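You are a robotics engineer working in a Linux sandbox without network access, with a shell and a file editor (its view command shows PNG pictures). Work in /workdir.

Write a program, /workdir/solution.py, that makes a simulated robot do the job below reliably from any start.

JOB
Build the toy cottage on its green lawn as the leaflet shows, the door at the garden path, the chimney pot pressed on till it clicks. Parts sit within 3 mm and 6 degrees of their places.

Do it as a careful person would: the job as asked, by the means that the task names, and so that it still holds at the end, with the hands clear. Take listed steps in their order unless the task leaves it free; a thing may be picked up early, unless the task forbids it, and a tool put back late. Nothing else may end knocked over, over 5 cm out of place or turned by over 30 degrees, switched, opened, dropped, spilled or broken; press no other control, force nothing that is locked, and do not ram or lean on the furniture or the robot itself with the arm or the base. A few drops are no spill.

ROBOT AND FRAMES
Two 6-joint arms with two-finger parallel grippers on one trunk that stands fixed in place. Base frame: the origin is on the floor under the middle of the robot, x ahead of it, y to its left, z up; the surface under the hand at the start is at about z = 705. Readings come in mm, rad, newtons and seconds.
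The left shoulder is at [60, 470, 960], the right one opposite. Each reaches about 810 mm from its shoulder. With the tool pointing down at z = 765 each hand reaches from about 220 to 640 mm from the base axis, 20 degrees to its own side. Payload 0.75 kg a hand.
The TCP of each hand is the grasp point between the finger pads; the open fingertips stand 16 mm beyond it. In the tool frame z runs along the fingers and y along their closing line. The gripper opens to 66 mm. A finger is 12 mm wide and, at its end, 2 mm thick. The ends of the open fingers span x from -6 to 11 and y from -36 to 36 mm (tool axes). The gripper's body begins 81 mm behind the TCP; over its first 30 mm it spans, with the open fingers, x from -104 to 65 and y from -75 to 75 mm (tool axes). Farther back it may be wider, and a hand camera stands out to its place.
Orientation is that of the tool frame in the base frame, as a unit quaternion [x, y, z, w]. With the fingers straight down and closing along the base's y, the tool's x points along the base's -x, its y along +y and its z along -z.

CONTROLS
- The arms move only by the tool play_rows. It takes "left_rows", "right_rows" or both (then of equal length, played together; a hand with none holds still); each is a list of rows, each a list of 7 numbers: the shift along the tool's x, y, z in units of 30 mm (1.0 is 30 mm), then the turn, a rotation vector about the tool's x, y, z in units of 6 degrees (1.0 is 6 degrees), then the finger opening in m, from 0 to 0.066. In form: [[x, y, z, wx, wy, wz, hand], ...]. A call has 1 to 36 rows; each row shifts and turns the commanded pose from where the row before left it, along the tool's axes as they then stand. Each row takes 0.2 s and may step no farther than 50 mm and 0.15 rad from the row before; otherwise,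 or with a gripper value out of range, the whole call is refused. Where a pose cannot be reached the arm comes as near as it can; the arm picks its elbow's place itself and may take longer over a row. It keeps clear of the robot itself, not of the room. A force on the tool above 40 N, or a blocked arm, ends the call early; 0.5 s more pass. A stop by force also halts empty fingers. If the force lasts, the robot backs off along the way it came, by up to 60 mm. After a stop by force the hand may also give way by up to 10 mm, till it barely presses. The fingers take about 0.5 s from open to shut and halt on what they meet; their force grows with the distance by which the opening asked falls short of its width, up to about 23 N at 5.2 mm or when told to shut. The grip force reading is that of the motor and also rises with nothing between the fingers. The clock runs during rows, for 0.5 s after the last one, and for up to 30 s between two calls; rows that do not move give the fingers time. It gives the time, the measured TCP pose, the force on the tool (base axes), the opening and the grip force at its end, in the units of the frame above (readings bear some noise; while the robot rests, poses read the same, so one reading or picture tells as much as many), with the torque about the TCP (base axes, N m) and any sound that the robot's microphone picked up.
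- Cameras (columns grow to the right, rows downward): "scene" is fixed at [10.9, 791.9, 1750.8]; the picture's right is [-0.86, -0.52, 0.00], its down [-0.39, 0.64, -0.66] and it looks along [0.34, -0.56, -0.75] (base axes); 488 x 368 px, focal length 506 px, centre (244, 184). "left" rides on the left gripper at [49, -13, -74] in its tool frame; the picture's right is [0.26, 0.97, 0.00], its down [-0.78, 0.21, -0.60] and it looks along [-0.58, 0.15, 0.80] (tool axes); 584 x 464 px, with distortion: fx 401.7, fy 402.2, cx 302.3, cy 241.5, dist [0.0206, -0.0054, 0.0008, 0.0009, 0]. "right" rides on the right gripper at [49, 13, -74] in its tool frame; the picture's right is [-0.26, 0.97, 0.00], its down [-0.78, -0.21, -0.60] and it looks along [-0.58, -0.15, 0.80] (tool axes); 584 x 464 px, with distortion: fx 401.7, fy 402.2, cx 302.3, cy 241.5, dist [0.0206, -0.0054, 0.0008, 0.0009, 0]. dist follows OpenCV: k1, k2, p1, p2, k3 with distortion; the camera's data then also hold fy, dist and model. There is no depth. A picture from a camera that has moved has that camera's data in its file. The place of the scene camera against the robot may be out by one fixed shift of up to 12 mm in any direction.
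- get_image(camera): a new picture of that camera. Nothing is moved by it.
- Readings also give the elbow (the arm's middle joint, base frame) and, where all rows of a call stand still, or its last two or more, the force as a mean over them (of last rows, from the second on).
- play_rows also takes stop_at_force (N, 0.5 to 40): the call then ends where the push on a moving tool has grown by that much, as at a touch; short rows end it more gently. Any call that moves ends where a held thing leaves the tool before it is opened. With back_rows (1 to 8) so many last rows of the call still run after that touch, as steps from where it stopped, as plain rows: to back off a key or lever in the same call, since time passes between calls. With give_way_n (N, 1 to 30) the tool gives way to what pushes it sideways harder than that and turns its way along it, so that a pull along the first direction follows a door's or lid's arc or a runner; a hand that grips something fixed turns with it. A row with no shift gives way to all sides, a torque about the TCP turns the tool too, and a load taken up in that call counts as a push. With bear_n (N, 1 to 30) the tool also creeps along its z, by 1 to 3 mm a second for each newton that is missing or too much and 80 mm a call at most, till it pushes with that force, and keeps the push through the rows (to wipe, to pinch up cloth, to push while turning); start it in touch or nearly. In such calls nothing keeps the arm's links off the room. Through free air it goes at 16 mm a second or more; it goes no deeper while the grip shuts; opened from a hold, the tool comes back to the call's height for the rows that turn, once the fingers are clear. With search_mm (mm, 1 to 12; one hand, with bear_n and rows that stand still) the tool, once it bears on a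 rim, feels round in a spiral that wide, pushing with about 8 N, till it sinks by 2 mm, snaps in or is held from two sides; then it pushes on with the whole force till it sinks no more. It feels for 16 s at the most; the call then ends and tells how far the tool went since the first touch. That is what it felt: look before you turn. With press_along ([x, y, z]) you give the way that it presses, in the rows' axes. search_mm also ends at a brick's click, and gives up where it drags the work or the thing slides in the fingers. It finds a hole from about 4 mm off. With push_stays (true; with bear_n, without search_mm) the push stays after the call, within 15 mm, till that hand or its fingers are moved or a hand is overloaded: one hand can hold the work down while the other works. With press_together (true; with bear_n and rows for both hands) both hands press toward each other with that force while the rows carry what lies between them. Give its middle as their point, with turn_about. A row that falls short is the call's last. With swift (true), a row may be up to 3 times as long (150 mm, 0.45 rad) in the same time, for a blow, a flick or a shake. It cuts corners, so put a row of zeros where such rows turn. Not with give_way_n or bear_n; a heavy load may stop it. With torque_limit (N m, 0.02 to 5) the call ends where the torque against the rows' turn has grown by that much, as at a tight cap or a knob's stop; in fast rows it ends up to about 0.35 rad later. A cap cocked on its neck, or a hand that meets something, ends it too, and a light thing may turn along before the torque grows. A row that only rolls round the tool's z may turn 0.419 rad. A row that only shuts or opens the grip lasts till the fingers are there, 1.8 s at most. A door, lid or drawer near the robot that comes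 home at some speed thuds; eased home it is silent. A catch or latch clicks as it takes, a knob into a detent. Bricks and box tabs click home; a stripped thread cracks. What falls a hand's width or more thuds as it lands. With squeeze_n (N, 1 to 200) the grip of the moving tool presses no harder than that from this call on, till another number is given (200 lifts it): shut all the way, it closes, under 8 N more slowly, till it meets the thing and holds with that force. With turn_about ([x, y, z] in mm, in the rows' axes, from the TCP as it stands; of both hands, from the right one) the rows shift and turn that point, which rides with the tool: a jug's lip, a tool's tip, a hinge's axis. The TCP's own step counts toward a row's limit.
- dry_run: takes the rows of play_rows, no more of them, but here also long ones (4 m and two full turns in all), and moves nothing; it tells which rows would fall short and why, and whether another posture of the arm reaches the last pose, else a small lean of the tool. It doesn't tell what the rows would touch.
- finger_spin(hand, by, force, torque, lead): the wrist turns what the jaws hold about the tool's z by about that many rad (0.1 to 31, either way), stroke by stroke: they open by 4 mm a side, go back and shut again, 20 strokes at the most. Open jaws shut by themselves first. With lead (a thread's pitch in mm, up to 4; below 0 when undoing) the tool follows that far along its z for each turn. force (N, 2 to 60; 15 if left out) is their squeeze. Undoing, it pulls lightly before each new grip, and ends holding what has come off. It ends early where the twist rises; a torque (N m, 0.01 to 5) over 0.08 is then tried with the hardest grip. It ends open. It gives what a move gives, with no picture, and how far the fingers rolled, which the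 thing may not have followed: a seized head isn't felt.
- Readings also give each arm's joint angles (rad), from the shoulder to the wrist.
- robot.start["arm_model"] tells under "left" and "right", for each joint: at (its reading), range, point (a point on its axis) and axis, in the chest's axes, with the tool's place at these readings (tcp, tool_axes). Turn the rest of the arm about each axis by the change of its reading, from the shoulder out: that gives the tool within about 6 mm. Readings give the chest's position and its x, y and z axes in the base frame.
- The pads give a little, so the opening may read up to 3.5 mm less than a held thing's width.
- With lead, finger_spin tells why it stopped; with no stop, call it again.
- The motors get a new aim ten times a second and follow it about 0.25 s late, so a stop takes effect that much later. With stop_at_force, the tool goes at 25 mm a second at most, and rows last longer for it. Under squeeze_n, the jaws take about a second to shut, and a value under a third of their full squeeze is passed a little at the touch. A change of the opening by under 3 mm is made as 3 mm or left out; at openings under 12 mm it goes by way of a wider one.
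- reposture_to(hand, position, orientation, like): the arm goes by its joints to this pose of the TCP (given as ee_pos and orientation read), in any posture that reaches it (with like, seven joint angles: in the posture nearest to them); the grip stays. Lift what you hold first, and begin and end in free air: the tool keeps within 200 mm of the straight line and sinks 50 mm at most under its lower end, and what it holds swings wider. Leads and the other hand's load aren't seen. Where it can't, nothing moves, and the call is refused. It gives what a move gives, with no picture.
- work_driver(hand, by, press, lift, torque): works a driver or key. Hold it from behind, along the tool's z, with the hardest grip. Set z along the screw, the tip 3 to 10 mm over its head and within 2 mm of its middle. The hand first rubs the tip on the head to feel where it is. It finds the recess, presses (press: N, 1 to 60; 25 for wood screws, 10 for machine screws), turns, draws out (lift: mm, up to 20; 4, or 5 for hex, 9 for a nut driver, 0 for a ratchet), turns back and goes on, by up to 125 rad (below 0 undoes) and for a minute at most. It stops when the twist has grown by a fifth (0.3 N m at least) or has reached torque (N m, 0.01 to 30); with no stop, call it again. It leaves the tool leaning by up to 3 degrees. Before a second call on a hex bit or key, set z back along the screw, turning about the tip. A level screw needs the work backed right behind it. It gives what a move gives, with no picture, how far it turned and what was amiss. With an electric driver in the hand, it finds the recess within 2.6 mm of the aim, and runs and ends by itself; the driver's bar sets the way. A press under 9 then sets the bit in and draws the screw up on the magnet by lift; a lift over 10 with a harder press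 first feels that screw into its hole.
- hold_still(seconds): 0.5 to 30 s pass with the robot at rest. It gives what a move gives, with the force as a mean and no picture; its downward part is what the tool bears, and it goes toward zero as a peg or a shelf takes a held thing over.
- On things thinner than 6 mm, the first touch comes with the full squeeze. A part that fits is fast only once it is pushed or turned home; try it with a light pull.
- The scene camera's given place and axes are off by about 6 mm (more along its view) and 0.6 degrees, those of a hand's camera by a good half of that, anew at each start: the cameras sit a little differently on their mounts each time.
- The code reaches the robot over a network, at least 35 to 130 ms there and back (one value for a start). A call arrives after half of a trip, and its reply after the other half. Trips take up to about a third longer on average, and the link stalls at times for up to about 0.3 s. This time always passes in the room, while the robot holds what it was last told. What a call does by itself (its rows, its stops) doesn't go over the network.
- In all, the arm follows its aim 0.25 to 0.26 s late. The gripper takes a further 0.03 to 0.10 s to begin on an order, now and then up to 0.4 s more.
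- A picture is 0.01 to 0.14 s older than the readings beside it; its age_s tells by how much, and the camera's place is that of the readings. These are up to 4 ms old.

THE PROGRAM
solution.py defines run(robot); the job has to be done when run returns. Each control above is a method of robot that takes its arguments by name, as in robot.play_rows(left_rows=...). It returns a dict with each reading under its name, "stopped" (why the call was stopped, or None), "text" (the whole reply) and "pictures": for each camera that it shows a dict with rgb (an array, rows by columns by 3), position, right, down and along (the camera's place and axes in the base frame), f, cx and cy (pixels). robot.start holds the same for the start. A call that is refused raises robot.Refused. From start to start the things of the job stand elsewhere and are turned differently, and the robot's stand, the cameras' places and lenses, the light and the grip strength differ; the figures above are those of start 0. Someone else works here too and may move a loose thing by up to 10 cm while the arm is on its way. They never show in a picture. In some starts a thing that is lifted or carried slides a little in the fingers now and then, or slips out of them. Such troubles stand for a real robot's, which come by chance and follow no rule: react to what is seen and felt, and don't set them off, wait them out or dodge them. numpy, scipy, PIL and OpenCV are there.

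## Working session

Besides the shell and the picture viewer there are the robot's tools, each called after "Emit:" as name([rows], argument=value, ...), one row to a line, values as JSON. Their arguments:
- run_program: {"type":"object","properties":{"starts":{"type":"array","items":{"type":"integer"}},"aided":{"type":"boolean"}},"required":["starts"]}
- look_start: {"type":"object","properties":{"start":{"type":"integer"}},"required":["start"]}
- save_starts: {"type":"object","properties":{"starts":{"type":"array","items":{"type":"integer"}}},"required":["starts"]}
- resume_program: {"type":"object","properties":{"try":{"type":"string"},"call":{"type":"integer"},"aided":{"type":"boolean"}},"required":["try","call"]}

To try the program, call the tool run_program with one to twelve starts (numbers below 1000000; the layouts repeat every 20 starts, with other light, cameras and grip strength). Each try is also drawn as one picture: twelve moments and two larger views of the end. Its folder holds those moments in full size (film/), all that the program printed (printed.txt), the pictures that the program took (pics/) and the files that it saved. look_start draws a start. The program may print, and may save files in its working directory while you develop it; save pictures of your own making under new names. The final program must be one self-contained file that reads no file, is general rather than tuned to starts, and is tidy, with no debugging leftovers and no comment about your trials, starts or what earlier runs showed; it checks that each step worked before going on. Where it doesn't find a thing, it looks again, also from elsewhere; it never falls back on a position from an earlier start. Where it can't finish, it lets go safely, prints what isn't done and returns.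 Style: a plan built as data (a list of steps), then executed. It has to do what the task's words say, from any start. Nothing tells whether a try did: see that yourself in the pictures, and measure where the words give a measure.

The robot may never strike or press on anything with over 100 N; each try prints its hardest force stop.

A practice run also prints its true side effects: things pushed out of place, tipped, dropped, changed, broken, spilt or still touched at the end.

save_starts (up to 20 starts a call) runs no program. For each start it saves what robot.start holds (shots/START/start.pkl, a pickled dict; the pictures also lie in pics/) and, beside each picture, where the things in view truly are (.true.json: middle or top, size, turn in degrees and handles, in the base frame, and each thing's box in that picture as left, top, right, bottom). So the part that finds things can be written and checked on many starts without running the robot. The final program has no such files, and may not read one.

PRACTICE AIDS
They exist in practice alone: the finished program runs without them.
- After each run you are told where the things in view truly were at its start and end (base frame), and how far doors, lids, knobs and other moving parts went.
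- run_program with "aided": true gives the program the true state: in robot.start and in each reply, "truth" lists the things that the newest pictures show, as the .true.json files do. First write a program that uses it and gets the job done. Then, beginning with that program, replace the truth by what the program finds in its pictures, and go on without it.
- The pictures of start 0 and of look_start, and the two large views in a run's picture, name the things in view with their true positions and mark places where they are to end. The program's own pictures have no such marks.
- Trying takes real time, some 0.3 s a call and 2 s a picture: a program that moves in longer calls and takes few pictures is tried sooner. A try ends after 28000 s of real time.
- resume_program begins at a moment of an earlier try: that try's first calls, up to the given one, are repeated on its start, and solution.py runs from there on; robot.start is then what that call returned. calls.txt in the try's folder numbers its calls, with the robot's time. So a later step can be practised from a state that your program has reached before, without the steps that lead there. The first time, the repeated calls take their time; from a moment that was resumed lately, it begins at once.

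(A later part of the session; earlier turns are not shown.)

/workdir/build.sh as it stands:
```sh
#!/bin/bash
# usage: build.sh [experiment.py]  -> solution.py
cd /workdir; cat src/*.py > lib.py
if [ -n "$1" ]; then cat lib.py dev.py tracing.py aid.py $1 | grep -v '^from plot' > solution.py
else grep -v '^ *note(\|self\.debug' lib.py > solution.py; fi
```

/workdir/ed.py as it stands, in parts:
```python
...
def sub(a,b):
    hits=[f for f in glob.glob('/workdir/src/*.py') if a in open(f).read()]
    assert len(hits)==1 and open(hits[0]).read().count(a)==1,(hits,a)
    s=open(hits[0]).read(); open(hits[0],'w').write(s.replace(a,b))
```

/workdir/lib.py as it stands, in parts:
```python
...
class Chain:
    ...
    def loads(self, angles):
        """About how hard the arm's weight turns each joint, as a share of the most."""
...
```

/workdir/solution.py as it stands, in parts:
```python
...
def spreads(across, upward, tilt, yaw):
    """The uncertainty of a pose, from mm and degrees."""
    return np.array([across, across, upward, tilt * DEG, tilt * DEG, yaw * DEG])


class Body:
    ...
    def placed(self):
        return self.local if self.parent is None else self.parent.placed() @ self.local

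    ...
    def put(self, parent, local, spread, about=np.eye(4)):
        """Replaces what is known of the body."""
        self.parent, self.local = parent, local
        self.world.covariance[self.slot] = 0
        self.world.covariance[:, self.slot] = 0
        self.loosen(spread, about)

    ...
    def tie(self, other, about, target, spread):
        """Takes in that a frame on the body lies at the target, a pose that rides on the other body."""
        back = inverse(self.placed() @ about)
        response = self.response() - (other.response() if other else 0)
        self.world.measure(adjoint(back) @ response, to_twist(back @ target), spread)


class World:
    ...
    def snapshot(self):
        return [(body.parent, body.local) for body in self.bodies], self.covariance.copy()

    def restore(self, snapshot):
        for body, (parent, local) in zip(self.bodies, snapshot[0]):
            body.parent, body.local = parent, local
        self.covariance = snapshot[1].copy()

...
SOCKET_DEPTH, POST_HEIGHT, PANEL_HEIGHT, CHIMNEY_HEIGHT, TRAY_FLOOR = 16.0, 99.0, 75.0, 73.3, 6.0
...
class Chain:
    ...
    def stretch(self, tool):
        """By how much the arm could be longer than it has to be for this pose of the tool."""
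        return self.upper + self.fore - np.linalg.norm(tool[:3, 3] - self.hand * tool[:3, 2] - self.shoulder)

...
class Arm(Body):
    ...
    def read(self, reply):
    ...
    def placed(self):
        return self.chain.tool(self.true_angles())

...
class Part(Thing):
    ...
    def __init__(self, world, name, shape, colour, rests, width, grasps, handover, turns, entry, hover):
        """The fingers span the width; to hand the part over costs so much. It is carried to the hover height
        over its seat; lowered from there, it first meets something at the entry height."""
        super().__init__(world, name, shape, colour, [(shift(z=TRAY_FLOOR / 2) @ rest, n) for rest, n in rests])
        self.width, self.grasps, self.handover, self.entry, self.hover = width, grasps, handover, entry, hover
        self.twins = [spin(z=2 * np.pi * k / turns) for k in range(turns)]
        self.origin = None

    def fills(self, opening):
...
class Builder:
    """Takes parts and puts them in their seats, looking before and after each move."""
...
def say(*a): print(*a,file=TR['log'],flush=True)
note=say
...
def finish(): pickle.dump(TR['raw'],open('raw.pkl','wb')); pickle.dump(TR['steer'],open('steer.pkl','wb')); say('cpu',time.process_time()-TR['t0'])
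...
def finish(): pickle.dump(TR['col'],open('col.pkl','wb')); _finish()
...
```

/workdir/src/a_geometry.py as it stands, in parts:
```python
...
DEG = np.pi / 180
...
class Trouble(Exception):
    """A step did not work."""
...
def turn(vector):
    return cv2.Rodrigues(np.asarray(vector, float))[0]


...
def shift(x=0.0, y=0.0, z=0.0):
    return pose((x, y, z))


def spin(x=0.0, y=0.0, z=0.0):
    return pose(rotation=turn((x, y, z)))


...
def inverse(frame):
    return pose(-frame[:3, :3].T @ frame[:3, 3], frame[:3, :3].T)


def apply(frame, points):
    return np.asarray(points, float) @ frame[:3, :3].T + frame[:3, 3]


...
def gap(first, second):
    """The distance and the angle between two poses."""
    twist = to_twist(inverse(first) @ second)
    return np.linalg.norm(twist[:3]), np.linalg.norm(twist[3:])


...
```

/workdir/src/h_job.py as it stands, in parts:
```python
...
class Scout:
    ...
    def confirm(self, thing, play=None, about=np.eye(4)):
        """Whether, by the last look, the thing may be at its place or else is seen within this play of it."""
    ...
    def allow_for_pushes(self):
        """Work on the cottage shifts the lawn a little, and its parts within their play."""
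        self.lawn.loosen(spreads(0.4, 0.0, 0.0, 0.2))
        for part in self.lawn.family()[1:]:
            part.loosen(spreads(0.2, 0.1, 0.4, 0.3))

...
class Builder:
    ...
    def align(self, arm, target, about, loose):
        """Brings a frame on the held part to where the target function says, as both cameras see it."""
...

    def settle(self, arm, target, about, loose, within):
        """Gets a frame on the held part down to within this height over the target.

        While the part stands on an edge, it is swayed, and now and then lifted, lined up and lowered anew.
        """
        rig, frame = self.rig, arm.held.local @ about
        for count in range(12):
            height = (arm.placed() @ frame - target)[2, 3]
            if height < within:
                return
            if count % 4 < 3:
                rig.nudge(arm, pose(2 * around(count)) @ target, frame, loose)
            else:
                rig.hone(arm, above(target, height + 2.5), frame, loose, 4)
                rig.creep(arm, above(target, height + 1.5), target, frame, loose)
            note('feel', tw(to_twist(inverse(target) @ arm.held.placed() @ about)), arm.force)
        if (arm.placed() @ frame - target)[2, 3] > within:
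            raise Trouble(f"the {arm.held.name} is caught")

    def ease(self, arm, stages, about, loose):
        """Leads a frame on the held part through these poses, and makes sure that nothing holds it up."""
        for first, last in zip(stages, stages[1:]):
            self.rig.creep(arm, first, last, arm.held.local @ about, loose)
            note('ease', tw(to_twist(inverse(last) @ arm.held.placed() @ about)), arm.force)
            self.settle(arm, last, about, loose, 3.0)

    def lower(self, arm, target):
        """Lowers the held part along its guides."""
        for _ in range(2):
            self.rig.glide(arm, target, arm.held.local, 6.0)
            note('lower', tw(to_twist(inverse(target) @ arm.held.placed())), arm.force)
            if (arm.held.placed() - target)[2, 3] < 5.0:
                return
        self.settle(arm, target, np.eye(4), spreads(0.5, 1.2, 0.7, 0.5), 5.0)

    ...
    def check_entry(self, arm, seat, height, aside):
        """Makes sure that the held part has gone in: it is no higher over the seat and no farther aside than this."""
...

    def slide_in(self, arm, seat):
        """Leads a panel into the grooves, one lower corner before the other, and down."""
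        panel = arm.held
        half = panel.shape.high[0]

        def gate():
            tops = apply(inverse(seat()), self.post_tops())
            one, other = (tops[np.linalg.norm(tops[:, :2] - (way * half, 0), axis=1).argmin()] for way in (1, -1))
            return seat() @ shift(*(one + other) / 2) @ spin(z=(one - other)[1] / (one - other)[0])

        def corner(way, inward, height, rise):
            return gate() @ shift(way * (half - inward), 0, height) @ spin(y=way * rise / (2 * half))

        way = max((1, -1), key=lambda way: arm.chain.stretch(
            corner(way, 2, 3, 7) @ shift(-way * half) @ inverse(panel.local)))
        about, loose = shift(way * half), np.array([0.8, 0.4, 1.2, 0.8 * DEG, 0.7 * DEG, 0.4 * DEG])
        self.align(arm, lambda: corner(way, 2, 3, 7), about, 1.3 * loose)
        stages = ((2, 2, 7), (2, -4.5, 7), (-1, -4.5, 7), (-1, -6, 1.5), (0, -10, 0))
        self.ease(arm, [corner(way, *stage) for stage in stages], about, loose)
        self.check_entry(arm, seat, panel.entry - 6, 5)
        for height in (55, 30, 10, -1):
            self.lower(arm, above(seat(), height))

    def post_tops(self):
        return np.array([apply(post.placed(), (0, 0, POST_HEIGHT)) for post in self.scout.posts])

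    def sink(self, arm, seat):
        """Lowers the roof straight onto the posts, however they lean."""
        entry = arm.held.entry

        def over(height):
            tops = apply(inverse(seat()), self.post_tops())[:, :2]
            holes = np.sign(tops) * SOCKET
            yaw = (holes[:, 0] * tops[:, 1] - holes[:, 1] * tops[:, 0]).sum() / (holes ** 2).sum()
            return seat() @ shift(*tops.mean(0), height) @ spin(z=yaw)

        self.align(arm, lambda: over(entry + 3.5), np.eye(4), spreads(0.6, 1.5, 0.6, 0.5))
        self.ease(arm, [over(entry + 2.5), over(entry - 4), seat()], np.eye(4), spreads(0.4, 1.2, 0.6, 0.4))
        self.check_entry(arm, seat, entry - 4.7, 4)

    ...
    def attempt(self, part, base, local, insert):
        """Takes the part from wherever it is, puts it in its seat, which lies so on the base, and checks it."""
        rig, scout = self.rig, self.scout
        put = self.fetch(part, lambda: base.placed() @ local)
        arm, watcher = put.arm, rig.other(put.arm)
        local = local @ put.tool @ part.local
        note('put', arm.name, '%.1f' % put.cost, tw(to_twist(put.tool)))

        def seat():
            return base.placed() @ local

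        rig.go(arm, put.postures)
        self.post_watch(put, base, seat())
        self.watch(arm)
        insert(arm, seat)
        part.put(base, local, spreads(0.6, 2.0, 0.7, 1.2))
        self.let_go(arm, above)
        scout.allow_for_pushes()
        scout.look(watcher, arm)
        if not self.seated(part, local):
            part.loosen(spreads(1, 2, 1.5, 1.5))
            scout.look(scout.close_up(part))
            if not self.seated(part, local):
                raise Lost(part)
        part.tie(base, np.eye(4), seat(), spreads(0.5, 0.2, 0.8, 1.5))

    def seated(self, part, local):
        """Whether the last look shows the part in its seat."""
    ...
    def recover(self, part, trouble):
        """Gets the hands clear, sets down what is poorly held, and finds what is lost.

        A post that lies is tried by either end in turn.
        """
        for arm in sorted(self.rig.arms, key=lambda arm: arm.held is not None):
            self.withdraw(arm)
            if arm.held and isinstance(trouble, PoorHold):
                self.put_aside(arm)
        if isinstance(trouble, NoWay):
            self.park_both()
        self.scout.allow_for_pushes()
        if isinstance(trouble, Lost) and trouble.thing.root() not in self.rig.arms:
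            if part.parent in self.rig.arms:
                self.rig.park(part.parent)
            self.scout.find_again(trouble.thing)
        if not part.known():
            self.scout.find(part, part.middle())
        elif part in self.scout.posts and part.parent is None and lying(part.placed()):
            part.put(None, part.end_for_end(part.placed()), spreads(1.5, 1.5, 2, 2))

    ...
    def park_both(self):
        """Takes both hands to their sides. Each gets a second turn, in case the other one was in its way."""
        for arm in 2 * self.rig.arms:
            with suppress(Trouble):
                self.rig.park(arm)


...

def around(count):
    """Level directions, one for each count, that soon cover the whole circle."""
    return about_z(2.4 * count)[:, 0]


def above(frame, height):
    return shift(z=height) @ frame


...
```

View /workdir/v/m1.png

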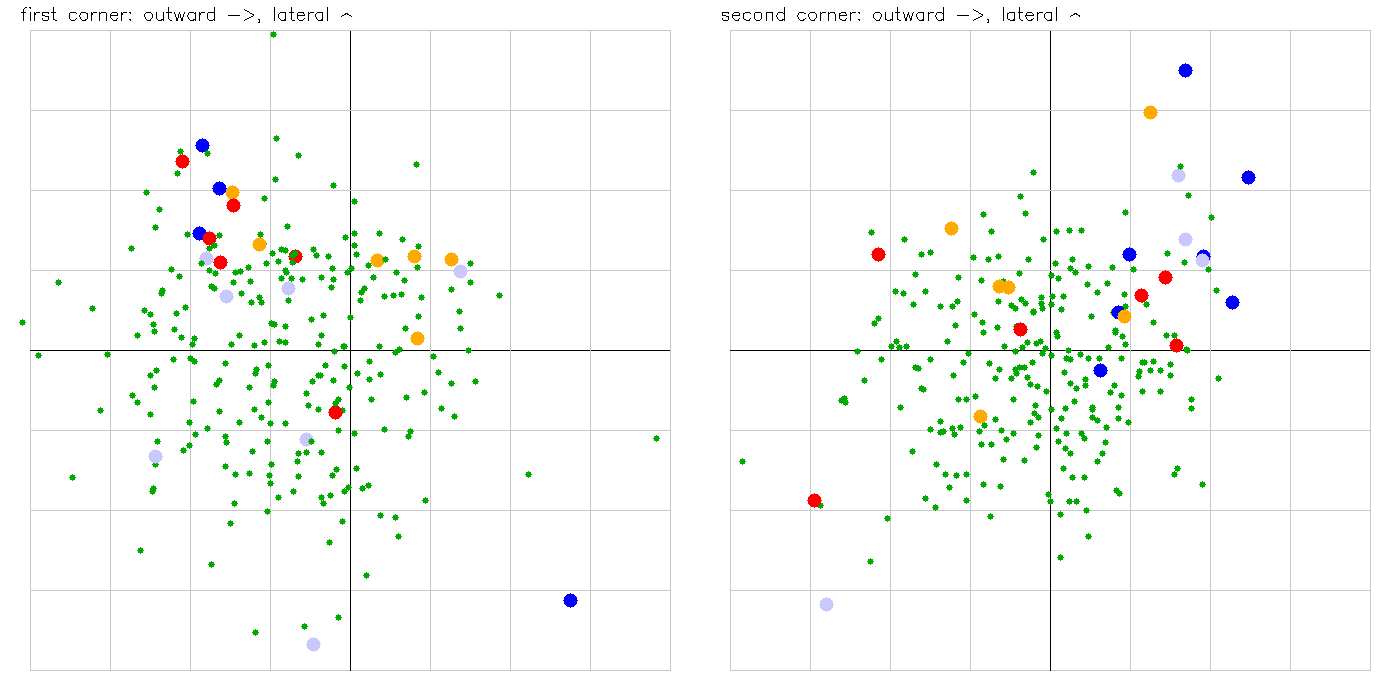

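```bash
cd /workdir && cat > t92.py <<'E'
import glob,json,sys,numpy as np
np.set_printoptions(precision=2,suppress=True,linewidth=170)
T=[]
for f in sorted(sum([glob.glob('runs/%s*/trace.txt'%r) for r in sys.argv[1:]],[])):
    for l in open(f):
        if l.startswith('TRIAL'): T.append(dict(json.loads(l[6:]),run=f[5:18]))
R=[]
for t in T:
    if abs(t['miss'][4])>3: continue
    tops=np.array(t['tops']); d=[w*(tops[k,0]-t['miss'][0])-t['half'] for k,w in enumerate((1,-1))]; R.append((max(d),t['span'],t['name'],t['run'],t['miss'][0]))
print(np.histogram([r[0] for r in R],np.arange(5,11,.5)))
for r in sorted(R)[-22:]: print('%.1f %.1f %s %s %.1f'%r)
E
python3 t92.py 058; grep -v 'match d\|^ease\|TRIAL' runs/058_start6009/trace.txt | sed -n '/one side wall/,$p' | cut -c1-200 | tail -70
```

```text
(array([ 3, 42, 78, 68, 34, 16,  5,  2,  2,  2,  1]), array([ 5. ,  5.5,  6. ,  6.5,  7. ,  7.5,  8. ,  8.5,  9. ,  9.5, 10. , 10.5]))
7.6 0.9 mild 058_start6009 -1.9
7.6 0.7 deep 058_start6011 1.7
7.6 1.4 old 058_start6010 -1.4
7.6 1.5 mild 058_start6012 -1.7
7.8 1.0 old 058_start6009 -2.3
7.8 1.2 deep 058_start6010 1.9
7.9 2.7 straight 058_start6004 -2.1
7.9 0.8 mild 058_start6011 2.2
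7.9 2.0 deep 058_start6012 2.0
8.0 1.2 straight 058_start6004 2.3
8.1 1.5 mild 058_start6004 -2.8
8.1 2.5 deep 058_start6010 -0.7
8.2 1.9 straight 058_start6010 2.4
8.2 2.4 mild 058_start6009 -2.5
8.3 2.3 straight 058_start6012 2.1
8.6 3.4 old 058_start6009 -0.2
8.6 2.4 deep 058_start6009 -2.7
9.3 3.7 straight 058_start6012 -1.0
9.4 3.6 old 058_start6004 -1.5
9.8 4.2 old 058_start6009 -1.7
9.9 3.8 deep 058_start6009 1.5
10.3 4.0 deep 058_start6012 1.6
===== slide in one side wall
pickup left 1.9 [  27.88   -0.     76.14 -164.44    0.     73.21]
gripped 3.8 [-0.06  0.4   0.68 -0.09  0.16  0.14]
relay 1.1 [ -7.5    0.    73.51 176.07  -0.    37.42]
gripped 3.8 [-0.7   0.36  0.31  0.1  -0.04 -0.19]
put right 0.4 [ -8.71  -0.03  73.13 175.93   0.04  37.44]
  REFUSED reposture_to it found no way there; nothing moved right [ 503. -169. 1344.] [ 0.72  0.    0.    1.24 -0.71  0.51 -1.44]
vantage [ 0.52  0.8   1.08  0.6   0.91 -1.92]
feel [ 2.31  2.91  5.97  0.62 -1.1   0.15] [-15.6 -14.3   5.1]
feel [ 1.74  3.06  6.21  0.4  -0.81  0.17] [-14.3 -14.5   6.8]
feel [-1.59  2.08  2.83  0.24 -0.18  0.31] [ 3.1  9.1 12.6]
feel [ 6.32  3.6   4.53  0.72 -1.04  0.27] [-4.9 -4.3  7.5]
feel [-1.24  1.41  5.45  0.2   0.08  0.18] [ 2.   0.8 -3.4]
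feel [-0.74 -1.84 -2.67 -0.17  0.5  -0.32] [-15.  -16.4  -1.3]
feel [ 1.44 -0.53 -5.51 -0.14  0.26  0.17] [-18.3 -17.6  -2.2]
feel [ 1.76  2.91  3.57 -0.07  0.2   0.21] [-19.  -15.1   5.8]
feel [ 3.72  3.81  2.89  0.29 -0.37  0.13] [11.4 15.5 12.5]
align 0 [ 0.5   2.5  13.11  0.7   2.36  0.19]
align 1 [6.33 1.33 2.11 1.34 3.31 0.31]
align 2 [1.09 0.45 3.37 0.25 0.53 0.07]
entered [ 5.89  4.8  81.78  2.38 -5.05 -0.86]
TROUBLE the white panel has not gone in
TROUBLE the white panel is not held as it has to be
lower [ 1.74  2.84 16.31  0.44 -0.86  0.12] [-10.1  -9.4  20.1]
lower [ 7.65  7.52 16.31  1.26 -1.52  0.02] [-14.   -9.8  16.3]
feel [ 7.89  7.27 16.19  1.27 -1.54 -0.07] [-1.7  0.3 19.7]
feel [ 8.    6.27 16.31  1.21 -1.75  0.06] [13.2 10.4 18.7]
feel [ 7.61  5.29 16.21  1.32 -1.91  0.05] [13.7 12.1 18.7]
feel [ 3.93  3.45 15.68  0.99 -1.06  0.14] [-7.5 -4.6 22.1]
feel [ 4.42  4.27 15.48  1.01 -1.4   0.14] [ 7.4  4.6 24.7]
feel [ 7.6   6.4  15.51  1.26 -1.72 -0.16] [-17.1 -11.1  20.4]
feel [ 7.61  4.96 15.78  0.94 -1.71 -0.03] [-6.8 -7.  17.8]
feel [ 4.08  3.95 14.92  0.93 -1.09 -0.01] [-9.3 -3.6 25.5]
feel [ 7.47  6.05 14.88  1.2  -1.47 -0.24] [-19.7 -12.3  22.5]
feel [ 8.06  5.18 15.12  1.06 -1.71 -0.11] [11.1  6.9 24.9]
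feel [ 8.44  4.97 14.75  1.37 -1.75 -0.2 ] [-3.5 -0.3 25. ]
feel [ 4.3   3.75 13.54  0.74 -0.87 -0.  ] [ 0.   4.4 29.5]
   spot white panel 0.51 [ 532. -119.  704.] [ 1.    0.08 -0.  ] 94 0.97/34
   spot white panel 0.51 [ 532. -122.  708.] [-0.99 -0.15  0.  ] -81 0.64/35
   spot white panel 0.42 [ 536. -129.  746.] [0.01 0.   1.  ] -179 0.21/33
   spot white panel 0.49 [ 532. -120.  713.] [ 1.    0.07 -0.01] 94 0.94/84
   spot white panel 0.49 [ 532. -120.  713.] [-1.   -0.07  0.01] -85 0.95/84
   spot white panel 0.48 [ 532. -120.  713.] [ 1.    0.07 -0.01] 94 0.95/84
   spot white panel 0.33 [ 550. -134.  746.] [ 0.02 -0.01  1.  ] 92 0.35/117
   spot white panel 0.32 [ 551. -139.  745.] [0. 0. 1.] -176 0.37/82
TROUBLE no hand reaches both the white panel and its place
TROUBLE no hand reaches both the white panel and its place
TROUBLE no hand reaches both the white panel and its place
TROUBLE no hand reaches both the white panel and its place
TROUBLE no hand reaches both the white panel and its place
EXC Traceback (most recent call last):
  File "solution.py", line 2061, in run
    step.action(*step.arguments)
    ~~~~~~~~~~~^^^^^^^^^^^^^^^^^
  File "solution.py", line 1927, in fit
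    raise trouble
  File "solution.py", line 1920, in fit
    self.attempt(part, base, local, insert)
    ~~~~~~~~~~~~^^^^^^^^^^^^^^^^^^^^^^^^^^^
  File "solution.py", line 1856, in attempt
    put = self.fetch(part, lambda: base.placed() @ local)
  File "solution.py", line 1640, in fetch
    hold = Planner(rig, part, seat()).pickup()
  File "solution.py", line 1359, in pickup
    raise Trouble(f"no hand reaches both the {self.part.name} and its place")
<run_path>.Trouble: no hand reaches both the white panel and its place

GAVE UP no hand reaches both the white panel and its place
cpu 40.943881712999996
```

```bash
cd /workdir && cat ed.py && python3 - <<'E'
from ed import sub
sub('''    def settle(self, arm, target, about, loose, within):''','''    def settle(self, arm, target, about, loose, within, tries=12):''')
sub('''        for count in range(12):
            height = (arm.placed() @ frame - target)[2, 3]''','''        for count in range(tries):
            height = (arm.placed() @ frame - target)[2, 3]''')
sub('''    def lower(self, arm, target):
        """Lowers the held part along its guides."""''','''    def lower(self, arm, target, tries=12):
        """Lowers the held part along its guides, with so many tries to work it down if it is held up."""''')
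sub('''spreads(0.5, 1.2, 0.7, 0.5), 5.0)''','''spreads(0.5, 1.2, 0.7, 0.5), 5.0, tries)''')
s=open('src/h_job.py').read()
a=s.index('    def slide_in('); b=s.index('    def post_tops(')
s=s[:a]+'''    def slide_in(self, arm, seat):
        """Leads a panel into the grooves, one lower corner before the other, and down without force."""
        panel = arm.held
        half = panel.shape.high[0]
        posts = [min(self.scout.posts, key=lambda post: gap(post.placed(), seat() @ shift(way * half))[0])
                 for way in (1, -1)]

        def corner(way, inward, height, rise):
            one, other = apply(inverse(seat()), tops_of(posts))
            gate = seat() @ shift(*(one + other) / 2) @ spin(z=(one - other)[1] / (one - other)[0])
            return gate @ shift(way * (half - inward), 0, height) @ spin(y=way * rise / (2 * half))

        way = max((1, -1), key=lambda way: arm.chain.stretch(
            corner(way, 1.2, 3, 7) @ shift(-way * half) @ inverse(panel.local)))
        about, loose = shift(way * half), np.array([0.7, 0.4, 1.2, 0.8 * DEG, 0.7 * DEG, 0.4 * DEG])
        self.align(arm, lambda: corner(way, 1.2, 3, 7), about, 1.3 * loose)
        stages = ((1.2, 2, 7), (1.2, -4.5, 7), (-0.4, -4.5, 7), (-0.4, -6, 1.5), (0, -10, 0))
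        self.ease(arm, [corner(way, *stage) for stage in stages], about, loose)
        self.check_grooves(arm, seat, posts, panel.entry - 6, 2.7)
        self.lower(arm, above(seat(), 48), 0)
        self.check_grooves(arm, seat, posts, 55, 3.7)
        for height in (28, 10, -1):
            self.lower(arm, above(seat(), height), 0)

    def check_grooves(self, arm, seat, posts, height, spread):
        """Makes sure that the held panel runs in both grooves. Beside one, it spreads the posts by more than this."""
        self.check_entry(arm, seat, height, 5)
        for post in posts:
            self.scout.confirm(post, spreads(0.3, 0.1, 2.0, 1.0))
        one, other = tops_of(posts)
        note('SPAN', height, '%.1f' % (np.linalg.norm(one - other) - gap(posts[0].home, posts[1].home)[0]))
        if np.linalg.norm(one - other) > gap(posts[0].home, posts[1].home)[0] + spread:
            raise Trouble(f"the {arm.held.name} has missed a groove")

'''+s[b:]
a=s.index('    def post_tops('); b=s.index('    def sink(')
s=s[:a]+s[b:]
open('src/h_job.py','w').write(s)
sub('apply(inverse(seat()), self.post_tops())[:, :2]','apply(inverse(seat()), tops_of(self.scout.posts))[:, :2]')
sub('''def around(count):''','''def tops_of(posts):
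    return np.array([apply(post.placed(), (0, 0, POST_HEIGHT)) for post in posts])


def around(count):''')
sub('''        part.tie(base, np.eye(4), seat(), spreads(0.5, 0.2, 0.8, 1.5))
''','''        part.tie(base, np.eye(4), seat(), spreads(0.5, 0.2, 0.8, 1.5))
        part.home = local
''')
sub('''        self.origin = None
''','''        self.origin = self.home = None
''')
sub('''        A post that lies is tried by either end in turn.
''','''        Posts that were pushed aside stand upright again. A post that lies is tried by either end in turn.
''')
sub('''            self.park_both()
        self.scout.allow_for_pushes()
''','''            self.park_both()
        for post in self.scout.posts:
            if post is not part and post.parent is self.scout.lawn:
                post.put(post.parent, post.home, spreads(0.4, 0.2, 0.6, 1.2))
        self.scout.allow_for_pushes()
''')
E
sed -n '/^def gap/,/^$/p' src/a_geometry.py; grep -n "post_tops" src/*; ./build.sh; awk 'length>120' solution.py; python3 -m py_compile solution.py
```

```text
import glob
def sub(a,b):
    hits=[f for f in glob.glob('/workdir/src/*.py') if a in open(f).read()]
    assert len(hits)==1 and open(hits[0]).read().count(a)==1,(hits,a)
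    s=open(hits[0]).read(); open(hits[0],'w').write(s.replace(a,b))
def gap(first, second):
    """The distance and the angle between two poses."""
    twist = to_twist(inverse(first) @ second)
    return np.linalg.norm(twist[:3]), np.linalg.norm(twist[3:])
```

```bash
cd /workdir && sed -n '/^def to_twist/,/^$/p' src/a_geometry.py; cat > ex22.py <<'E'
_slide=Builder.slide_in
DONE={}
def slide_in(self,arm,seat):
    part=arm.held; n=DONE[part]=DONE.get(part,0)+1; k=list(DONE).index(part)
    if n>2: return _slide(self,arm,seat)
    skip=(0,1)[n-1]+(k in (1,3) and n==2); calls=[]
    def ease(arm,stages,about,loose):
        way=np.sign(about[0,3]); off=shift(2.6*way,(2.0,-2.0)[(k+n)%2])
        Builder.ease(self,arm,stages[:2]+[s@off for s in stages[2:4]]+[stages[4]@shift(0,off[1,3])],about,loose)
    def check(*a):
        calls.append(1)
        if len(calls)>skip: return Builder.check_grooves(self,*a)
        b=self.world.snapshot()
        try: Builder.check_grooves(self,*a); say('   unforced')
        except Trouble as t: say('   SKIPPED',t); self.world.restore(b)
    say('FORCED, checks skipped:',skip); self.ease,self.check_grooves=ease,check
    try: return _slide(self,arm,seat)
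    finally: del self.ease,self.check_grooves
Builder.slide_in=slide_in
_make=make_plan
def make_plan(scout,builder): return _make(scout,builder)[:11]
_run=run
def run(robot):
  try: _run(robot)
  except Exception:
    import traceback; say(traceback.format_exc()); print('CRASH')
  finally: finish()
E
./build.sh ex22.py && python3 -m py_compile solution.py
```

```text
def to_twist(frame):
    return np.r_[frame[:3, 3], turn_vector(frame[:3, :3])]
```

Emit:
run_program(starts=[6013,6014,6015,6016,6017,6018])

```text
start 6013: the program ran to its end; ended at 599 s after 579 calls; force stops 0; side effects: none; picture: runs/059_start6013/film.png
truly, at the start (base frame, mm): cottage lawn middle [444.0, -18.0, 716.0], turned 2.0 degrees; grooved corner post middle [360.0, 148.0, 760.0], turned -91.0 degrees; grooved corner post middle [412.0, 147.0, 760.0], turned -91.0 degrees; grooved corner post middle [464.0, 146.0, 760.0], turned -91.0 degrees; grooved corner post middle [516.0, 145.0, 760.0], turned -91.0 degrees; cottage blue window panel middle [468.0, 286.0, 748.0], turned -91.0 degrees; cottage short side panel middle [360.0, 288.0, 748.0], turned -91.0 degrees; cottage short side panel middle [522.0, 285.0, 748.0], turned -91.0 degrees; cottage yellow door panel middle [414.0, 287.0, 748.0], turned -91.0 degrees; cottage roof middle [384.0, -239.0, 752.0], turned 104.0 degrees; wooden play tray middle [440.0, 242.0, 716.0], turned -91.0 degrees; wooden play tray middle [424.0, -279.0, 712.0], turned -91.0 degrees; blue stacking ring middle [635.0, -220.0, 714.0], turned -90.0 degrees; leaflet middle [722.0, 146.0, 838.0], turned -98.0 degrees; red cube block middle [680.0, -290.0, 721.0], turned -90.0 degrees; left birch drawer middle [431.0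, -6.0, 591.0], slid to 0.0 (shut 0.0, open 304.0)
truly, at the end (base frame, mm): cottage lawn middle [428.0, -4.0, 716.0], turned 0.0 degrees; grooved corner post middle [483.0, -44.0, 760.0], turned -90.0 degrees; grooved corner post middle [373.0, -44.0, 760.0], turned 0.0 degrees; grooved corner post middle [373.0, 36.0, 760.0], turned -90.0 degrees; grooved corner post middle [483.0, 36.0, 760.0], turned -90.0 degrees; cottage blue window panel middle [429.0, 36.0, 765.0], turned -180.0 degrees; cottage short side panel middle [483.0, -3.0, 765.0], turned 90.0 degrees; cottage short side panel middle [373.0, -3.0, 765.0], turned -91.0 degrees; cottage yellow door panel middle [429.0, -45.0, 765.0], turned -180.0 degrees; cottage roof middle [384.0, -239.0, 752.0], turned 104.0 degrees; chimney pot middle [378.0, -483.0, 714.0], turned 116.0 degrees; wooden play tray middle [424.0, -279.0, 712.0], turned -91.0 degrees; wooden play tray middle [439.0, 242.0, 716.0], turned -91.0 degrees; middle birch drawer middle [431.0, -428.0, 591.0], slid to 0.0 (shut 0.0, open 304.0); green hexagon block middle [658.0, -449.0, 724.0], turned -39.0 degrees; blue cylinder block middle [658.0, -343.0, 724.0], turned -73.0 degrees
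truly, parts that move: left birch drawer slides from 0 (shut) to 304 (open) mm: 0 at the start, 0 to 0 on the way, 0 at the end; middle birch drawer slides from 0 (shut) to 304 (open) mm: 0 at the start, 0 to 0 on the way, 0 at the end; top grey drawer slides from 0 (shut) to 296 (open) mm: 0 at the start, 0 to 0 on the way, 0 at the end
blue panel: the blue panel has missed a groove
blue panel: the blue panel has missed a groove
white panel: the white panel has missed a groove
white panel: the white panel is caught
white panel: the lawn is not where it was
yellow panel: the yellow panel has not gone in
The cottage is built.

start 6014: the program ran to its end; ended at 637 s after 632 calls; force stops 0; side effects: none; picture: runs/059_start6014/film.png
truly, at the start (base frame, mm): cottage lawn middle [353.0, -23.0, 716.0], turned -79.0 degrees; grooved corner post middle [299.0, 211.0, 760.0], turned -96.0 degrees; grooved corner post middle [351.0, 206.0, 760.0], turned -96.0 degrees; grooved corner post middle [403.0, 201.0, 760.0], turned -96.0 degrees; grooved corner post middle [454.0, 196.0, 760.0], turned -96.0 degrees; cottage blue window panel middle [417.0, 340.0, 748.0], turned -96.0 degrees; cottage short side panel middle [309.0, 350.0, 748.0], turned -96.0 degrees; cottage short side panel middle [471.0, 335.0, 748.0], turned -96.0 degrees; cottage yellow door panel middle [363.0, 345.0, 748.0], turned -96.0 degrees; cottage roof middle [425.0, -302.0, 752.0], turned -2.0 degrees; chimney pot middle [315.0, -350.0, 720.0], turned 99.0 degrees; wooden play tray middle [386.0, 298.0, 716.0], turned -96.0 degrees; left birch drawer middle [381.0, -6.0, 591.0], slid to 0.0 (shut 0.0, open 304.0); wooden play tray middle [401.0, -301.0,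 712.0], turned -89.0 degrees; leaflet middle [655.0, 121.0, 838.0], turned -92.0 degrees; blue stacking ring middle [585.0, -220.0, 714.0], turned -90.0 degrees
truly, at the end (base frame, mm): cottage lawn middle [353.0, -23.0, 716.0], turned -79.0 degrees; grooved corner post middle [403.0, -69.0, 760.0], turned 11.0 degrees; grooved corner post middle [324.0, -85.0, 760.0], turned 11.0 degrees; grooved corner post middle [304.0, 23.0, 760.0], turned -79.0 degrees; grooved corner post middle [382.0, 39.0, 760.0], turned -79.0 degrees; cottage blue window panel middle [393.0, -16.0, 765.0], turned -80.0 degrees; cottage short side panel middle [364.0, -77.0, 765.0], turned -168.0 degrees; cottage short side panel middle [343.0, 31.0, 765.0], turned -170.0 degrees; cottage yellow door panel middle [314.0, -31.0, 765.0], turned -79.0 degrees; cottage roof middle [425.0, -302.0, 752.0], turned -2.0 degrees; chimney pot middle [315.0, -350.0, 720.0], turned 99.0 degrees; wooden play tray middle [401.0, -301.0, 712.0], turned -89.0 degrees; wooden play tray middle [386.0, 297.0, 716.0], turned -95.0 degrees; green hexagon block middle [608.0, -449.0, 724.0], turned -39.0 degrees; blue cylinder block middle [608.0, -343.0, 724.0], turned -73.0 degrees; yellow triangle block middle [635.0, -393.0, 724.0], turned -56.0 degrees
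truly, parts that move: left birch drawer slides from 0 (shut) to 304 (open) mm: 0 at the start, 0 to 0 on the way, 0 at the end; top grey drawer slides from 0 (shut) to 296 (open) mm: 0 at the start, 0 to 0 on the way, 0 at the end
blue panel: the blue panel has missed a groove
blue panel: the blue panel has missed a groove
white panel: the white panel has missed a groove
white panel: the white panel has missed a groove
white panel: the white panel has missed a groove
yellow panel: the yellow panel has missed a groove
The cottage is built.

start 6015: the program ran to its end; ended at 548 s after 579 calls; force stops 0; side effects: none; picture: runs/059_start6015/film.png
truly, at the start (base frame, mm): cottage lawn middle [443.0, 81.0, 716.0], turned -89.0 degrees; grooved corner post middle [363.0, 262.0, 760.0], turned -91.0 degrees; grooved corner post middle [415.0, 261.0, 760.0], turned -91.0 degrees; grooved corner post middle [467.0, 260.0, 760.0], turned -91.0 degrees; grooved corner post middle [519.0, 259.0, 760.0], turned -91.0 degrees; cottage blue window panel middle [471.0, 400.0, 748.0], turned -91.0 degrees; cottage short side panel middle [363.0, 402.0, 748.0], turned -91.0 degrees; cottage short side panel middle [525.0, 399.0, 748.0], turned -91.0 degrees; cottage yellow door panel middle [417.0, 401.0, 748.0], turned -91.0 degrees; cottage roof middle [470.0, -282.0, 752.0], turned 179.0 degrees; chimney pot middle [379.0, -387.0, 714.0], turned 142.0 degrees; wooden play tray middle [443.0, 355.0, 716.0], turned -91.0 degrees; wooden play tray middle [435.0, -200.0, 712.0], turned -90.0 degrees; top grey drawer middle [424.0, 536.0, 567.0], slid to 0.0 (shut 0.0, open 296.0); blue stacking ring middle [635.0, -120.0, 714.0], turned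 -90.0 degrees; leaflet middle [729.0, 239.0, 838.0], turned -82.0 degrees
truly, at the end (base frame, mm): cottage lawn middle [443.0, 81.0, 716.0], turned -89.0 degrees; grooved corner post middle [484.0, 27.0, 760.0], turned 1.0 degrees; grooved corner post middle [404.0, 25.0, 760.0], turned -89.0 degrees; grooved corner post middle [402.0, 135.0, 760.0], turned -88.0 degrees; grooved corner post middle [482.0, 137.0, 760.0], turned -89.0 degrees; cottage blue window panel middle [483.0, 81.0, 765.0], turned -89.0 degrees; cottage short side panel middle [445.0, 26.0, 765.0], turned -179.0 degrees; cottage short side panel middle [442.0, 136.0, 765.0], turned -179.0 degrees; cottage yellow door panel middle [403.0, 80.0, 765.0], turned -89.0 degrees; cottage roof middle [470.0, -282.0, 752.0], turned 179.0 degrees; chimney pot middle [379.0, -387.0, 714.0], turned 142.0 degrees; wooden play tray middle [441.0, 356.0, 716.0], turned -91.0 degrees; wooden play tray middle [435.0, -200.0, 712.0], turned -90.0 degrees; glockenspiel mallet middle [562.0, -520.0, 713.0], turned -90.0 degrees; green hexagon block middle [658.0, -349.0, 724.0], turned -39.0 degrees; middle birch drawer middle [431.0, -328.0, 591.0], slid to 0.0 (shut 0.0, open 304.0)
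truly, parts that move: top grey drawer slides from 0 (shut) to 296 (open) mm: 0 at the start, 0 to 0 on the way, 0 at the end; left birch drawer slides from 0 (shut) to 304 (open) mm: 0 at the start, 0 to 0 on the way, 0 at the end; middle birch drawer slides from 0 (shut) to 304 (open) mm: 0 at the start, 0 to 0 on the way, 0 at the end
blue panel: the blue panel has missed a groove
blue panel: the blue panel has missed a groove
white panel: the white panel has missed a groove
white panel: the white panel has missed a groove
white panel: the white panel has missed a groove
white panel: the white panel is caught
The cottage is built.

start 6016: the program ran to its end; ended at 466 s after 448 calls; force stops 0; side effects: none; picture: runs/059_start6016/film.png
truly, at the start (base frame, mm): cottage lawn middle [422.0, 45.0, 716.0], turned -179.0 degrees; grooved corner post middle [290.0, 251.0, 760.0], turned -100.0 degrees; grooved corner post middle [341.0, 242.0, 760.0], turned -100.0 degrees; grooved corner post middle [392.0, 232.0, 760.0], turned -100.0 degrees; grooved corner post middle [443.0, 223.0, 760.0], turned -100.0 degrees; cottage blue window panel middle [418.0, 370.0, 748.0], turned -100.0 degrees; cottage short side panel middle [312.0, 389.0, 748.0], turned -100.0 degrees; cottage short side panel middle [472.0, 360.0, 748.0], turned -100.0 degrees; cottage yellow door panel middle [365.0, 379.0, 748.0], turned -100.0 degrees; cottage roof middle [362.0, -209.0, 752.0], turned -33.0 degrees; wooden play tray middle [384.0, 330.0, 716.0], turned -100.0 degrees; wooden play tray middle [385.0, -250.0, 712.0], turned -90.0 degrees; left birch drawer middle [381.0, 44.0, 591.0], slid to 0.0 (shut 0.0, open 304.0); blue stacking ring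 middle [585.0, -170.0, 714.0], turned -90.0 degrees; leaflet middle [701.0, 201.0, 838.0], turned -99.0 degrees; top grey drawer middle [374.0, 486.0, 567.0], slid to 0.0 (shut 0.0, open 296.0)
truly, at the end (base frame, mm): cottage lawn middle [422.0, 45.0, 716.0], turned -179.0 degrees; grooved corner post middle [478.0, 6.0, 760.0], turned 1.0 degrees; grooved corner post middle [368.0, 3.0, 760.0], turned -89.0 degrees; grooved corner post middle [476.0, 86.0, 760.0], turned -89.0 degrees; grooved corner post middle [366.0, 83.0, 760.0], turned -88.0 degrees; cottage blue window panel middle [423.0, 5.0, 765.0], turned -178.0 degrees; cottage short side panel middle [477.0, 45.0, 765.0], turned -89.0 degrees; cottage short side panel middle [367.0, 42.0, 765.0], turned -88.0 degrees; cottage yellow door panel middle [421.0, 84.0, 765.0], turned -179.0 degrees; cottage roof middle [362.0, -209.0, 752.0], turned -33.0 degrees; wooden play tray middle [382.0, 331.0, 716.0], turned -101.0 degrees; wooden play tray middle [385.0, -250.0, 712.0], turned -90.0 degrees; green hexagon block middle [608.0, -399.0, 724.0], turned -39.0 degrees; glockenspiel mallet middle [512.0, -570.0, 713.0], turned -90.0 degrees; blue cylinder block middle [608.0, -293.0, 724.0], turned -73.0 degrees; yellow triangle block middle [635.0, -343.0, 724.0], turned -56.0 degrees
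truly, parts that move: left birch drawer slides from 0 (shut) to 304 (open) mm: 0 at the start, 0 to 0 on the way, 0 at the end; top grey drawer slides from 0 (shut) to 296 (open) mm: 0 at the start, 0 to 0 on the way, 0 at the end
blue panel: the blue panel has missed a groove
white panel: the white panel has missed a groove
The cottage is built.

start 6017: the program ran to its end; ended at 513 s after 516 calls; force stops 0; side effects: none; picture: runs/059_start6017/film.png
truly, at the start (base frame, mm): cottage lawn middle [498.0, 21.0, 716.0], turned 20.0 degrees; grooved corner post middle [409.0, 245.0, 760.0], turned -93.0 degrees; grooved corner post middle [461.0, 242.0, 760.0], turned -93.0 degrees; grooved corner post middle [513.0, 240.0, 760.0], turned -93.0 degrees; grooved corner post middle [565.0, 237.0, 760.0], turned -93.0 degrees; cottage blue window panel middle [521.0, 380.0, 748.0], turned -93.0 degrees; cottage short side panel middle [413.0, 385.0, 748.0], turned -93.0 degrees; cottage short side panel middle [575.0, 377.0, 748.0], turned -93.0 degrees; cottage yellow door panel middle [467.0, 382.0, 748.0], turned -93.0 degrees; cottage roof middle [522.0, -257.0, 752.0], turned -78.0 degrees; chimney pot middle [398.0, -301.0, 720.0], turned 60.0 degrees; wooden play tray middle [492.0, 336.0, 716.0], turned -93.0 degrees; left birch drawer middle [481.0, 44.0, 591.0], slid to 0.0 (shut 0.0, open 304.0); wooden play tray middle [501.0, -281.0, 712.0], turned -92.0 degrees; top grey drawer middle [474.0, 486.0, 567.0], slid to 0.0 (shut 0.0, open 296.0)
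truly, at the end (base frame, mm): cottage lawn middle [498.0, 21.0, 716.0], turned 20.0 degrees; grooved corner post middle [564.0, 3.0, 760.0], turned 111.0 degrees; grooved corner post middle [460.0, -35.0, 760.0], turned 20.0 degrees; grooved corner post middle [432.0, 40.0, 760.0], turned -70.0 degrees; grooved corner post middle [536.0, 78.0, 760.0], turned -70.0 degrees; cottage blue window panel middle [483.0, 59.0, 765.0], turned -160.0 degrees; cottage short side panel middle [446.0, 3.0, 765.0], turned -70.0 degrees; cottage short side panel middle [550.0, 41.0, 765.0], turned -70.0 degrees; cottage yellow door panel middle [512.0, -16.0, 765.0], turned 20.0 degrees; cottage roof middle [522.0, -257.0, 752.0], turned -78.0 degrees; chimney pot middle [398.0, -301.0, 720.0], turned 60.0 degrees; wooden play tray middle [491.0, 336.0, 716.0], turned -93.0 degrees; wooden play tray middle [501.0, -281.0, 712.0], turned -92.0 degrees; middle birch drawer middle [481.0, -378.0, 591.0], slid to 0.0 (shut 0.0, open 304.0)
truly, parts that move: left birch drawer slides from 0 (shut) to 304 (open) mm: 0 at the start, 0 to 0 on the way, 0 at the end; top grey drawer slides from 0 (shut) to 296 (open) mm: 0 at the start, 0 to 0 on the way, 0 at the end; middle birch drawer slides from 0 (shut) to 304 (open) mm: 0 at the start, 0 to 0 on the way, 0 at the end
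blue panel: the blue panel has missed a groove
white panel: the white panel has missed a groove
yellow panel: the yellow panel has missed a groove
The cottage is built.

start 6018: the program ran to its end; ended at 513 s after 504 calls; force stops 0; side effects: none; picture: runs/059_start6018/film.png
truly, at the start (base frame, mm): cottage lawn middle [343.0, 46.0, 716.0], turned 103.0 degrees; grooved corner post middle [307.0, 233.0, 760.0], turned -91.0 degrees; grooved corner post middle [359.0, 232.0, 760.0], turned -91.0 degrees; grooved corner post middle [411.0, 232.0, 760.0], turned -91.0 degrees; grooved corner post middle [463.0, 231.0, 760.0], turned -91.0 degrees; cottage blue window panel middle [414.0, 371.0, 748.0], turned -91.0 degrees; cottage short side panel middle [306.0, 373.0, 748.0], turned -91.0 degrees; cottage short side panel middle [468.0, 371.0, 748.0], turned -91.0 degrees; cottage yellow door panel middle [360.0, 372.0, 748.0], turned -91.0 degrees; cottage roof middle [368.0, -201.0, 752.0], turned -18.0 degrees; chimney pot middle [326.0, -352.0, 723.0], turned -93.0 degrees; wooden play tray middle [391.0, -256.0, 712.0], turned -93.0 degrees; wooden play tray middle [387.0, 327.0, 716.0], turned -91.0 degrees; blue stacking ring middle [585.0, -170.0, 714.0], turned -90.0 degrees; green stacking ring middle [665.0, -115.0, 714.0], turned -90.0 degrees; red cube block middle [630.0, -240.0, 721.0], turned -90.0 degrees
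truly, at the end (base frame, mm): cottage lawn middle [343.0, 46.0, 716.0], turned 103.0 degrees; grooved corner post middle [317.0, -17.0, 760.0], turned -77.0 degrees; grooved corner post middle [395.0, 2.0, 760.0], turned -77.0 degrees; grooved corner post middle [291.0, 90.0, 760.0], turned -77.0 degrees; grooved corner post middle [369.0, 109.0, 760.0], turned -77.0 degrees; cottage blue window panel middle [304.0, 36.0, 765.0], turned -76.0 degrees; cottage short side panel middle [355.0, -8.0, 765.0], turned -167.0 degrees; cottage short side panel middle [331.0, 99.0, 765.0], turned -166.0 degrees; cottage yellow door panel middle [381.0, 56.0, 765.0], turned -77.0 degrees; cottage roof middle [368.0, -201.0, 752.0], turned -18.0 degrees; chimney pot middle [326.0, -352.0, 723.0], turned -93.0 degrees; wooden play tray middle [386.0, 327.0, 716.0], turned -91.0 degrees; wooden play tray middle [391.0, -256.0, 712.0], turned -93.0 degrees; green hexagon block middle [608.0, -399.0, 724.0], turned -39.0 degrees; glockenspiel mallet middle [512.0, -570.0, 713.0], turned -90.0 degrees; blue cylinder block middle [608.0, -293.0, 724.0], turned -73.0 degrees
blue panel: the blue panel has missed a groove
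blue panel: the blue panel has missed a groove
white panel: the white panel has missed a groove
white panel: the white panel has missed a groove
The cottage is built.
```

```bash
cd /workdir; for d in runs/059*; do echo $d; grep -h 'FORCED\|SPAN\|TROUBLE\|SKIPPED\|=====.*slide\|moved\|SEATED.*panel' $d/trace.txt | sed -n '/slide/,$p' | sed 's/ checks skipped//;s/Match(share=np.float64(\(....\)[0-9]*), count=np.float64(\([0-9]*\)[.0-9]*))/\1\/\2/g;s/SEATED.*/SEATED/;s/the [a-z]* panel //' | tr '\n' '|' | sed 's/=====/\n/g'; echo; done
```

```text
runs/059_start6013

 slide in the back wall|FORCED,: 0|moved post 0.55/50 0.95/44|SPAN 77.0 4.1|TROUBLE has missed a groove|FORCED,: 1|moved post 0.56/47 0.93/44|SPAN 77.0 5.1|   SKIPPED has missed a groove|moved post 0.51/48 0.95/45|SPAN 55 4.4|TROUBLE has missed a groove|SPAN 77.0 0.1|SPAN 55 2.6|SEATED|
 slide in one side wall|  REFUSED reposture_to it found no way there; nothing moved left [496. -24. 917.] [0.74 0.91 0.   0.71 0.42 1.1  2.13]|FORCED,: 0|SPAN 77.0 0.8|SPAN 55 1.5|SEATED|
 slide in the other side wall|FORCED,: 0|SPAN 77.0 2.1|moved post 0.57/34 0.94/39|SPAN 55 4.5|TROUBLE has missed a groove|FORCED,: 1|SPAN 77.0 1.4|SPAN 55 3.5|TROUBLE is caught|TROUBLE the lawn is not where it was|SPAN 77.0 -0.1|SPAN 55 -0.1|SEATED|
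 slide in the door at the path|FORCED,: 0|TROUBLE has not gone in|FORCED,: 2|SPAN 77.0 0.9|SPAN 55 0.4|SEATED|
runs/059_start6014

 slide in the back wall|FORCED,: 0|SPAN 77.0 3.4|TROUBLE has missed a groove|FORCED,: 1|SPAN 77.0 3.2|   SKIPPED has missed a groove|SPAN 55 4.2|TROUBLE has missed a groove|SPAN 77.0 0.6|SPAN 55 1.9|SEATED|
 slide in one side wall|FORCED,: 0|moved post 0.39/48 0.76/44|SPAN 77.0 5.4|TROUBLE has missed a groove|FORCED,: 2|moved post 0.30/40 0.73/50|SPAN 77.0 5.9|   SKIPPED has missed a groove|SPAN 55 2.0|SEATED|
 slide in the other side wall|FORCED,: 0|SPAN 77.0 3.3|TROUBLE has missed a groove|FORCED,: 1|SPAN 77.0 2.9|   SKIPPED has missed a groove|SPAN 55 3.8|TROUBLE has missed a groove|SPAN 77.0 0.9|SPAN 55 0.2|SEATED|
 slide in the door at the path|FORCED,: 0|moved post 0.40/71 0.76/72|SPAN 77.0 4.8|TROUBLE has missed a groove|FORCED,: 2|moved post 0.52/57 0.80/67|SPAN 77.0 4.3|   SKIPPED has missed a groove|SPAN 55 0.4|SEATED|
runs/059_start6015

 slide in the back wall|FORCED,: 0|SPAN 77.0 4.0|TROUBLE has missed a groove|FORCED,: 1|SPAN 77.0 3.1|   SKIPPED has missed a groove|SPAN 55 4.0|TROUBLE has missed a groove|SPAN 77.0 0.7|SPAN 55 0.6|SEATED|
 slide in one side wall|FORCED,: 0|SPAN 77.0 3.3|TROUBLE has missed a groove|FORCED,: 2|SPAN 77.0 3.4|   SKIPPED has missed a groove|SPAN 55 1.7|SEATED|
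 slide in the other side wall|FORCED,: 0|SPAN 77.0 3.5|TROUBLE has missed a groove|FORCED,: 1|SPAN 77.0 3.2|   SKIPPED has missed a groove|SPAN 55 4.4|TROUBLE has missed a groove|SPAN 77.0 0.1|SPAN 55 0.1|TROUBLE is caught|SPAN 77.0 0.6|SPAN 55 0.2|SEATED|
 slide in the door at the path|FORCED,: 0|SPAN 77.0 1.1|SPAN 55 0.7|SEATED|
runs/059_start6016

 slide in the back wall|FORCED,: 0|SPAN 77.0 2.9|TROUBLE has missed a groove|FORCED,: 1|SPAN 77.0 3.0|   SKIPPED has missed a groove|SPAN 55 1.2|SEATED|
 slide in one side wall|FORCED,: 0|moved post 0.59/55 0.80/71|SPAN 77.0 3.0|TROUBLE has missed a groove|FORCED,: 2|SPAN 77.0 3.6|   SKIPPED has missed a groove|SPAN 55 -0.4|SEATED|
 slide in the other side wall|FORCED,: 0|SPAN 77.0 1.7|SPAN 55 0.5|SEATED|
 slide in the door at the path|FORCED,: 0|SPAN 77.0 2.3|SPAN 55 1.7|SEATED|
runs/059_start6017

 slide in the back wall|FORCED,: 0|SPAN 77.0 3.4|TROUBLE has missed a groove|FORCED,: 1|SPAN 77.0 0.6|SPAN 55 0.6|SEATED|
 slide in one side wall|FORCED,: 0|SPAN 77.0 2.7|TROUBLE has missed a groove|FORCED,: 2|SPAN 77.0 3.1|   SKIPPED has missed a groove|SPAN 55 1.5|SEATED|
 slide in the other side wall|FORCED,: 0|SPAN 77.0 0.6|SPAN 55 0.1|SEATED|
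 slide in the door at the path|  REFUSED reposture_to it found no way there; nothing moved left [ 364.  -18. 1054.] [1.   0.29 0.   1.38 0.07 0.74 2.38]|  REFUSED reposture_to it found no way there; nothing moved right [501. -23. 914.] [ 0.86  0.82  0.    0.84 -0.25  1.14 -2.62]|  REFUSED reposture_to it found no way there; nothing moved right [501. -23. 914.] [ 0.86  0.82  0.    0.84 -0.25  1.14 -2.62]|FORCED,: 0|moved post 0.43/23 0.74/24|SPAN 77.0 4.9|TROUBLE has missed a groove|FORCED,: 2|moved post 0.63/54 0.88/71|SPAN 77.0 3.7|   SKIPPED has missed a groove|SPAN 55 0.0|SEATED|
runs/059_start6018

 slide in the back wall|FORCED,: 0|SPAN 77.0 2.9|TROUBLE has missed a groove|FORCED,: 1|SPAN 77.0 3.7|   SKIPPED has missed a groove|SPAN 55 4.2|TROUBLE has missed a groove|SPAN 77.0 0.3|SPAN 55 -0.0|SEATED|
 slide in one side wall|moved white panel 0.45/159 0.83/157|FORCED,: 0|SPAN 77.0 3.4|TROUBLE has missed a groove|FORCED,: 2|SPAN 77.0 0.2|SPAN 55 -0.1|SEATED|
 slide in the other side wall|FORCED,: 0|moved post 0.49/55 0.82/50|SPAN 77.0 4.8|TROUBLE has missed a groove|FORCED,: 1|SPAN 77.0 1.2|SPAN 55 0.2|SEATED|
 slide in the door at the path|FORCED,: 0|SPAN 77.0 0.5|SPAN 55 0.3|SEATED|
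```

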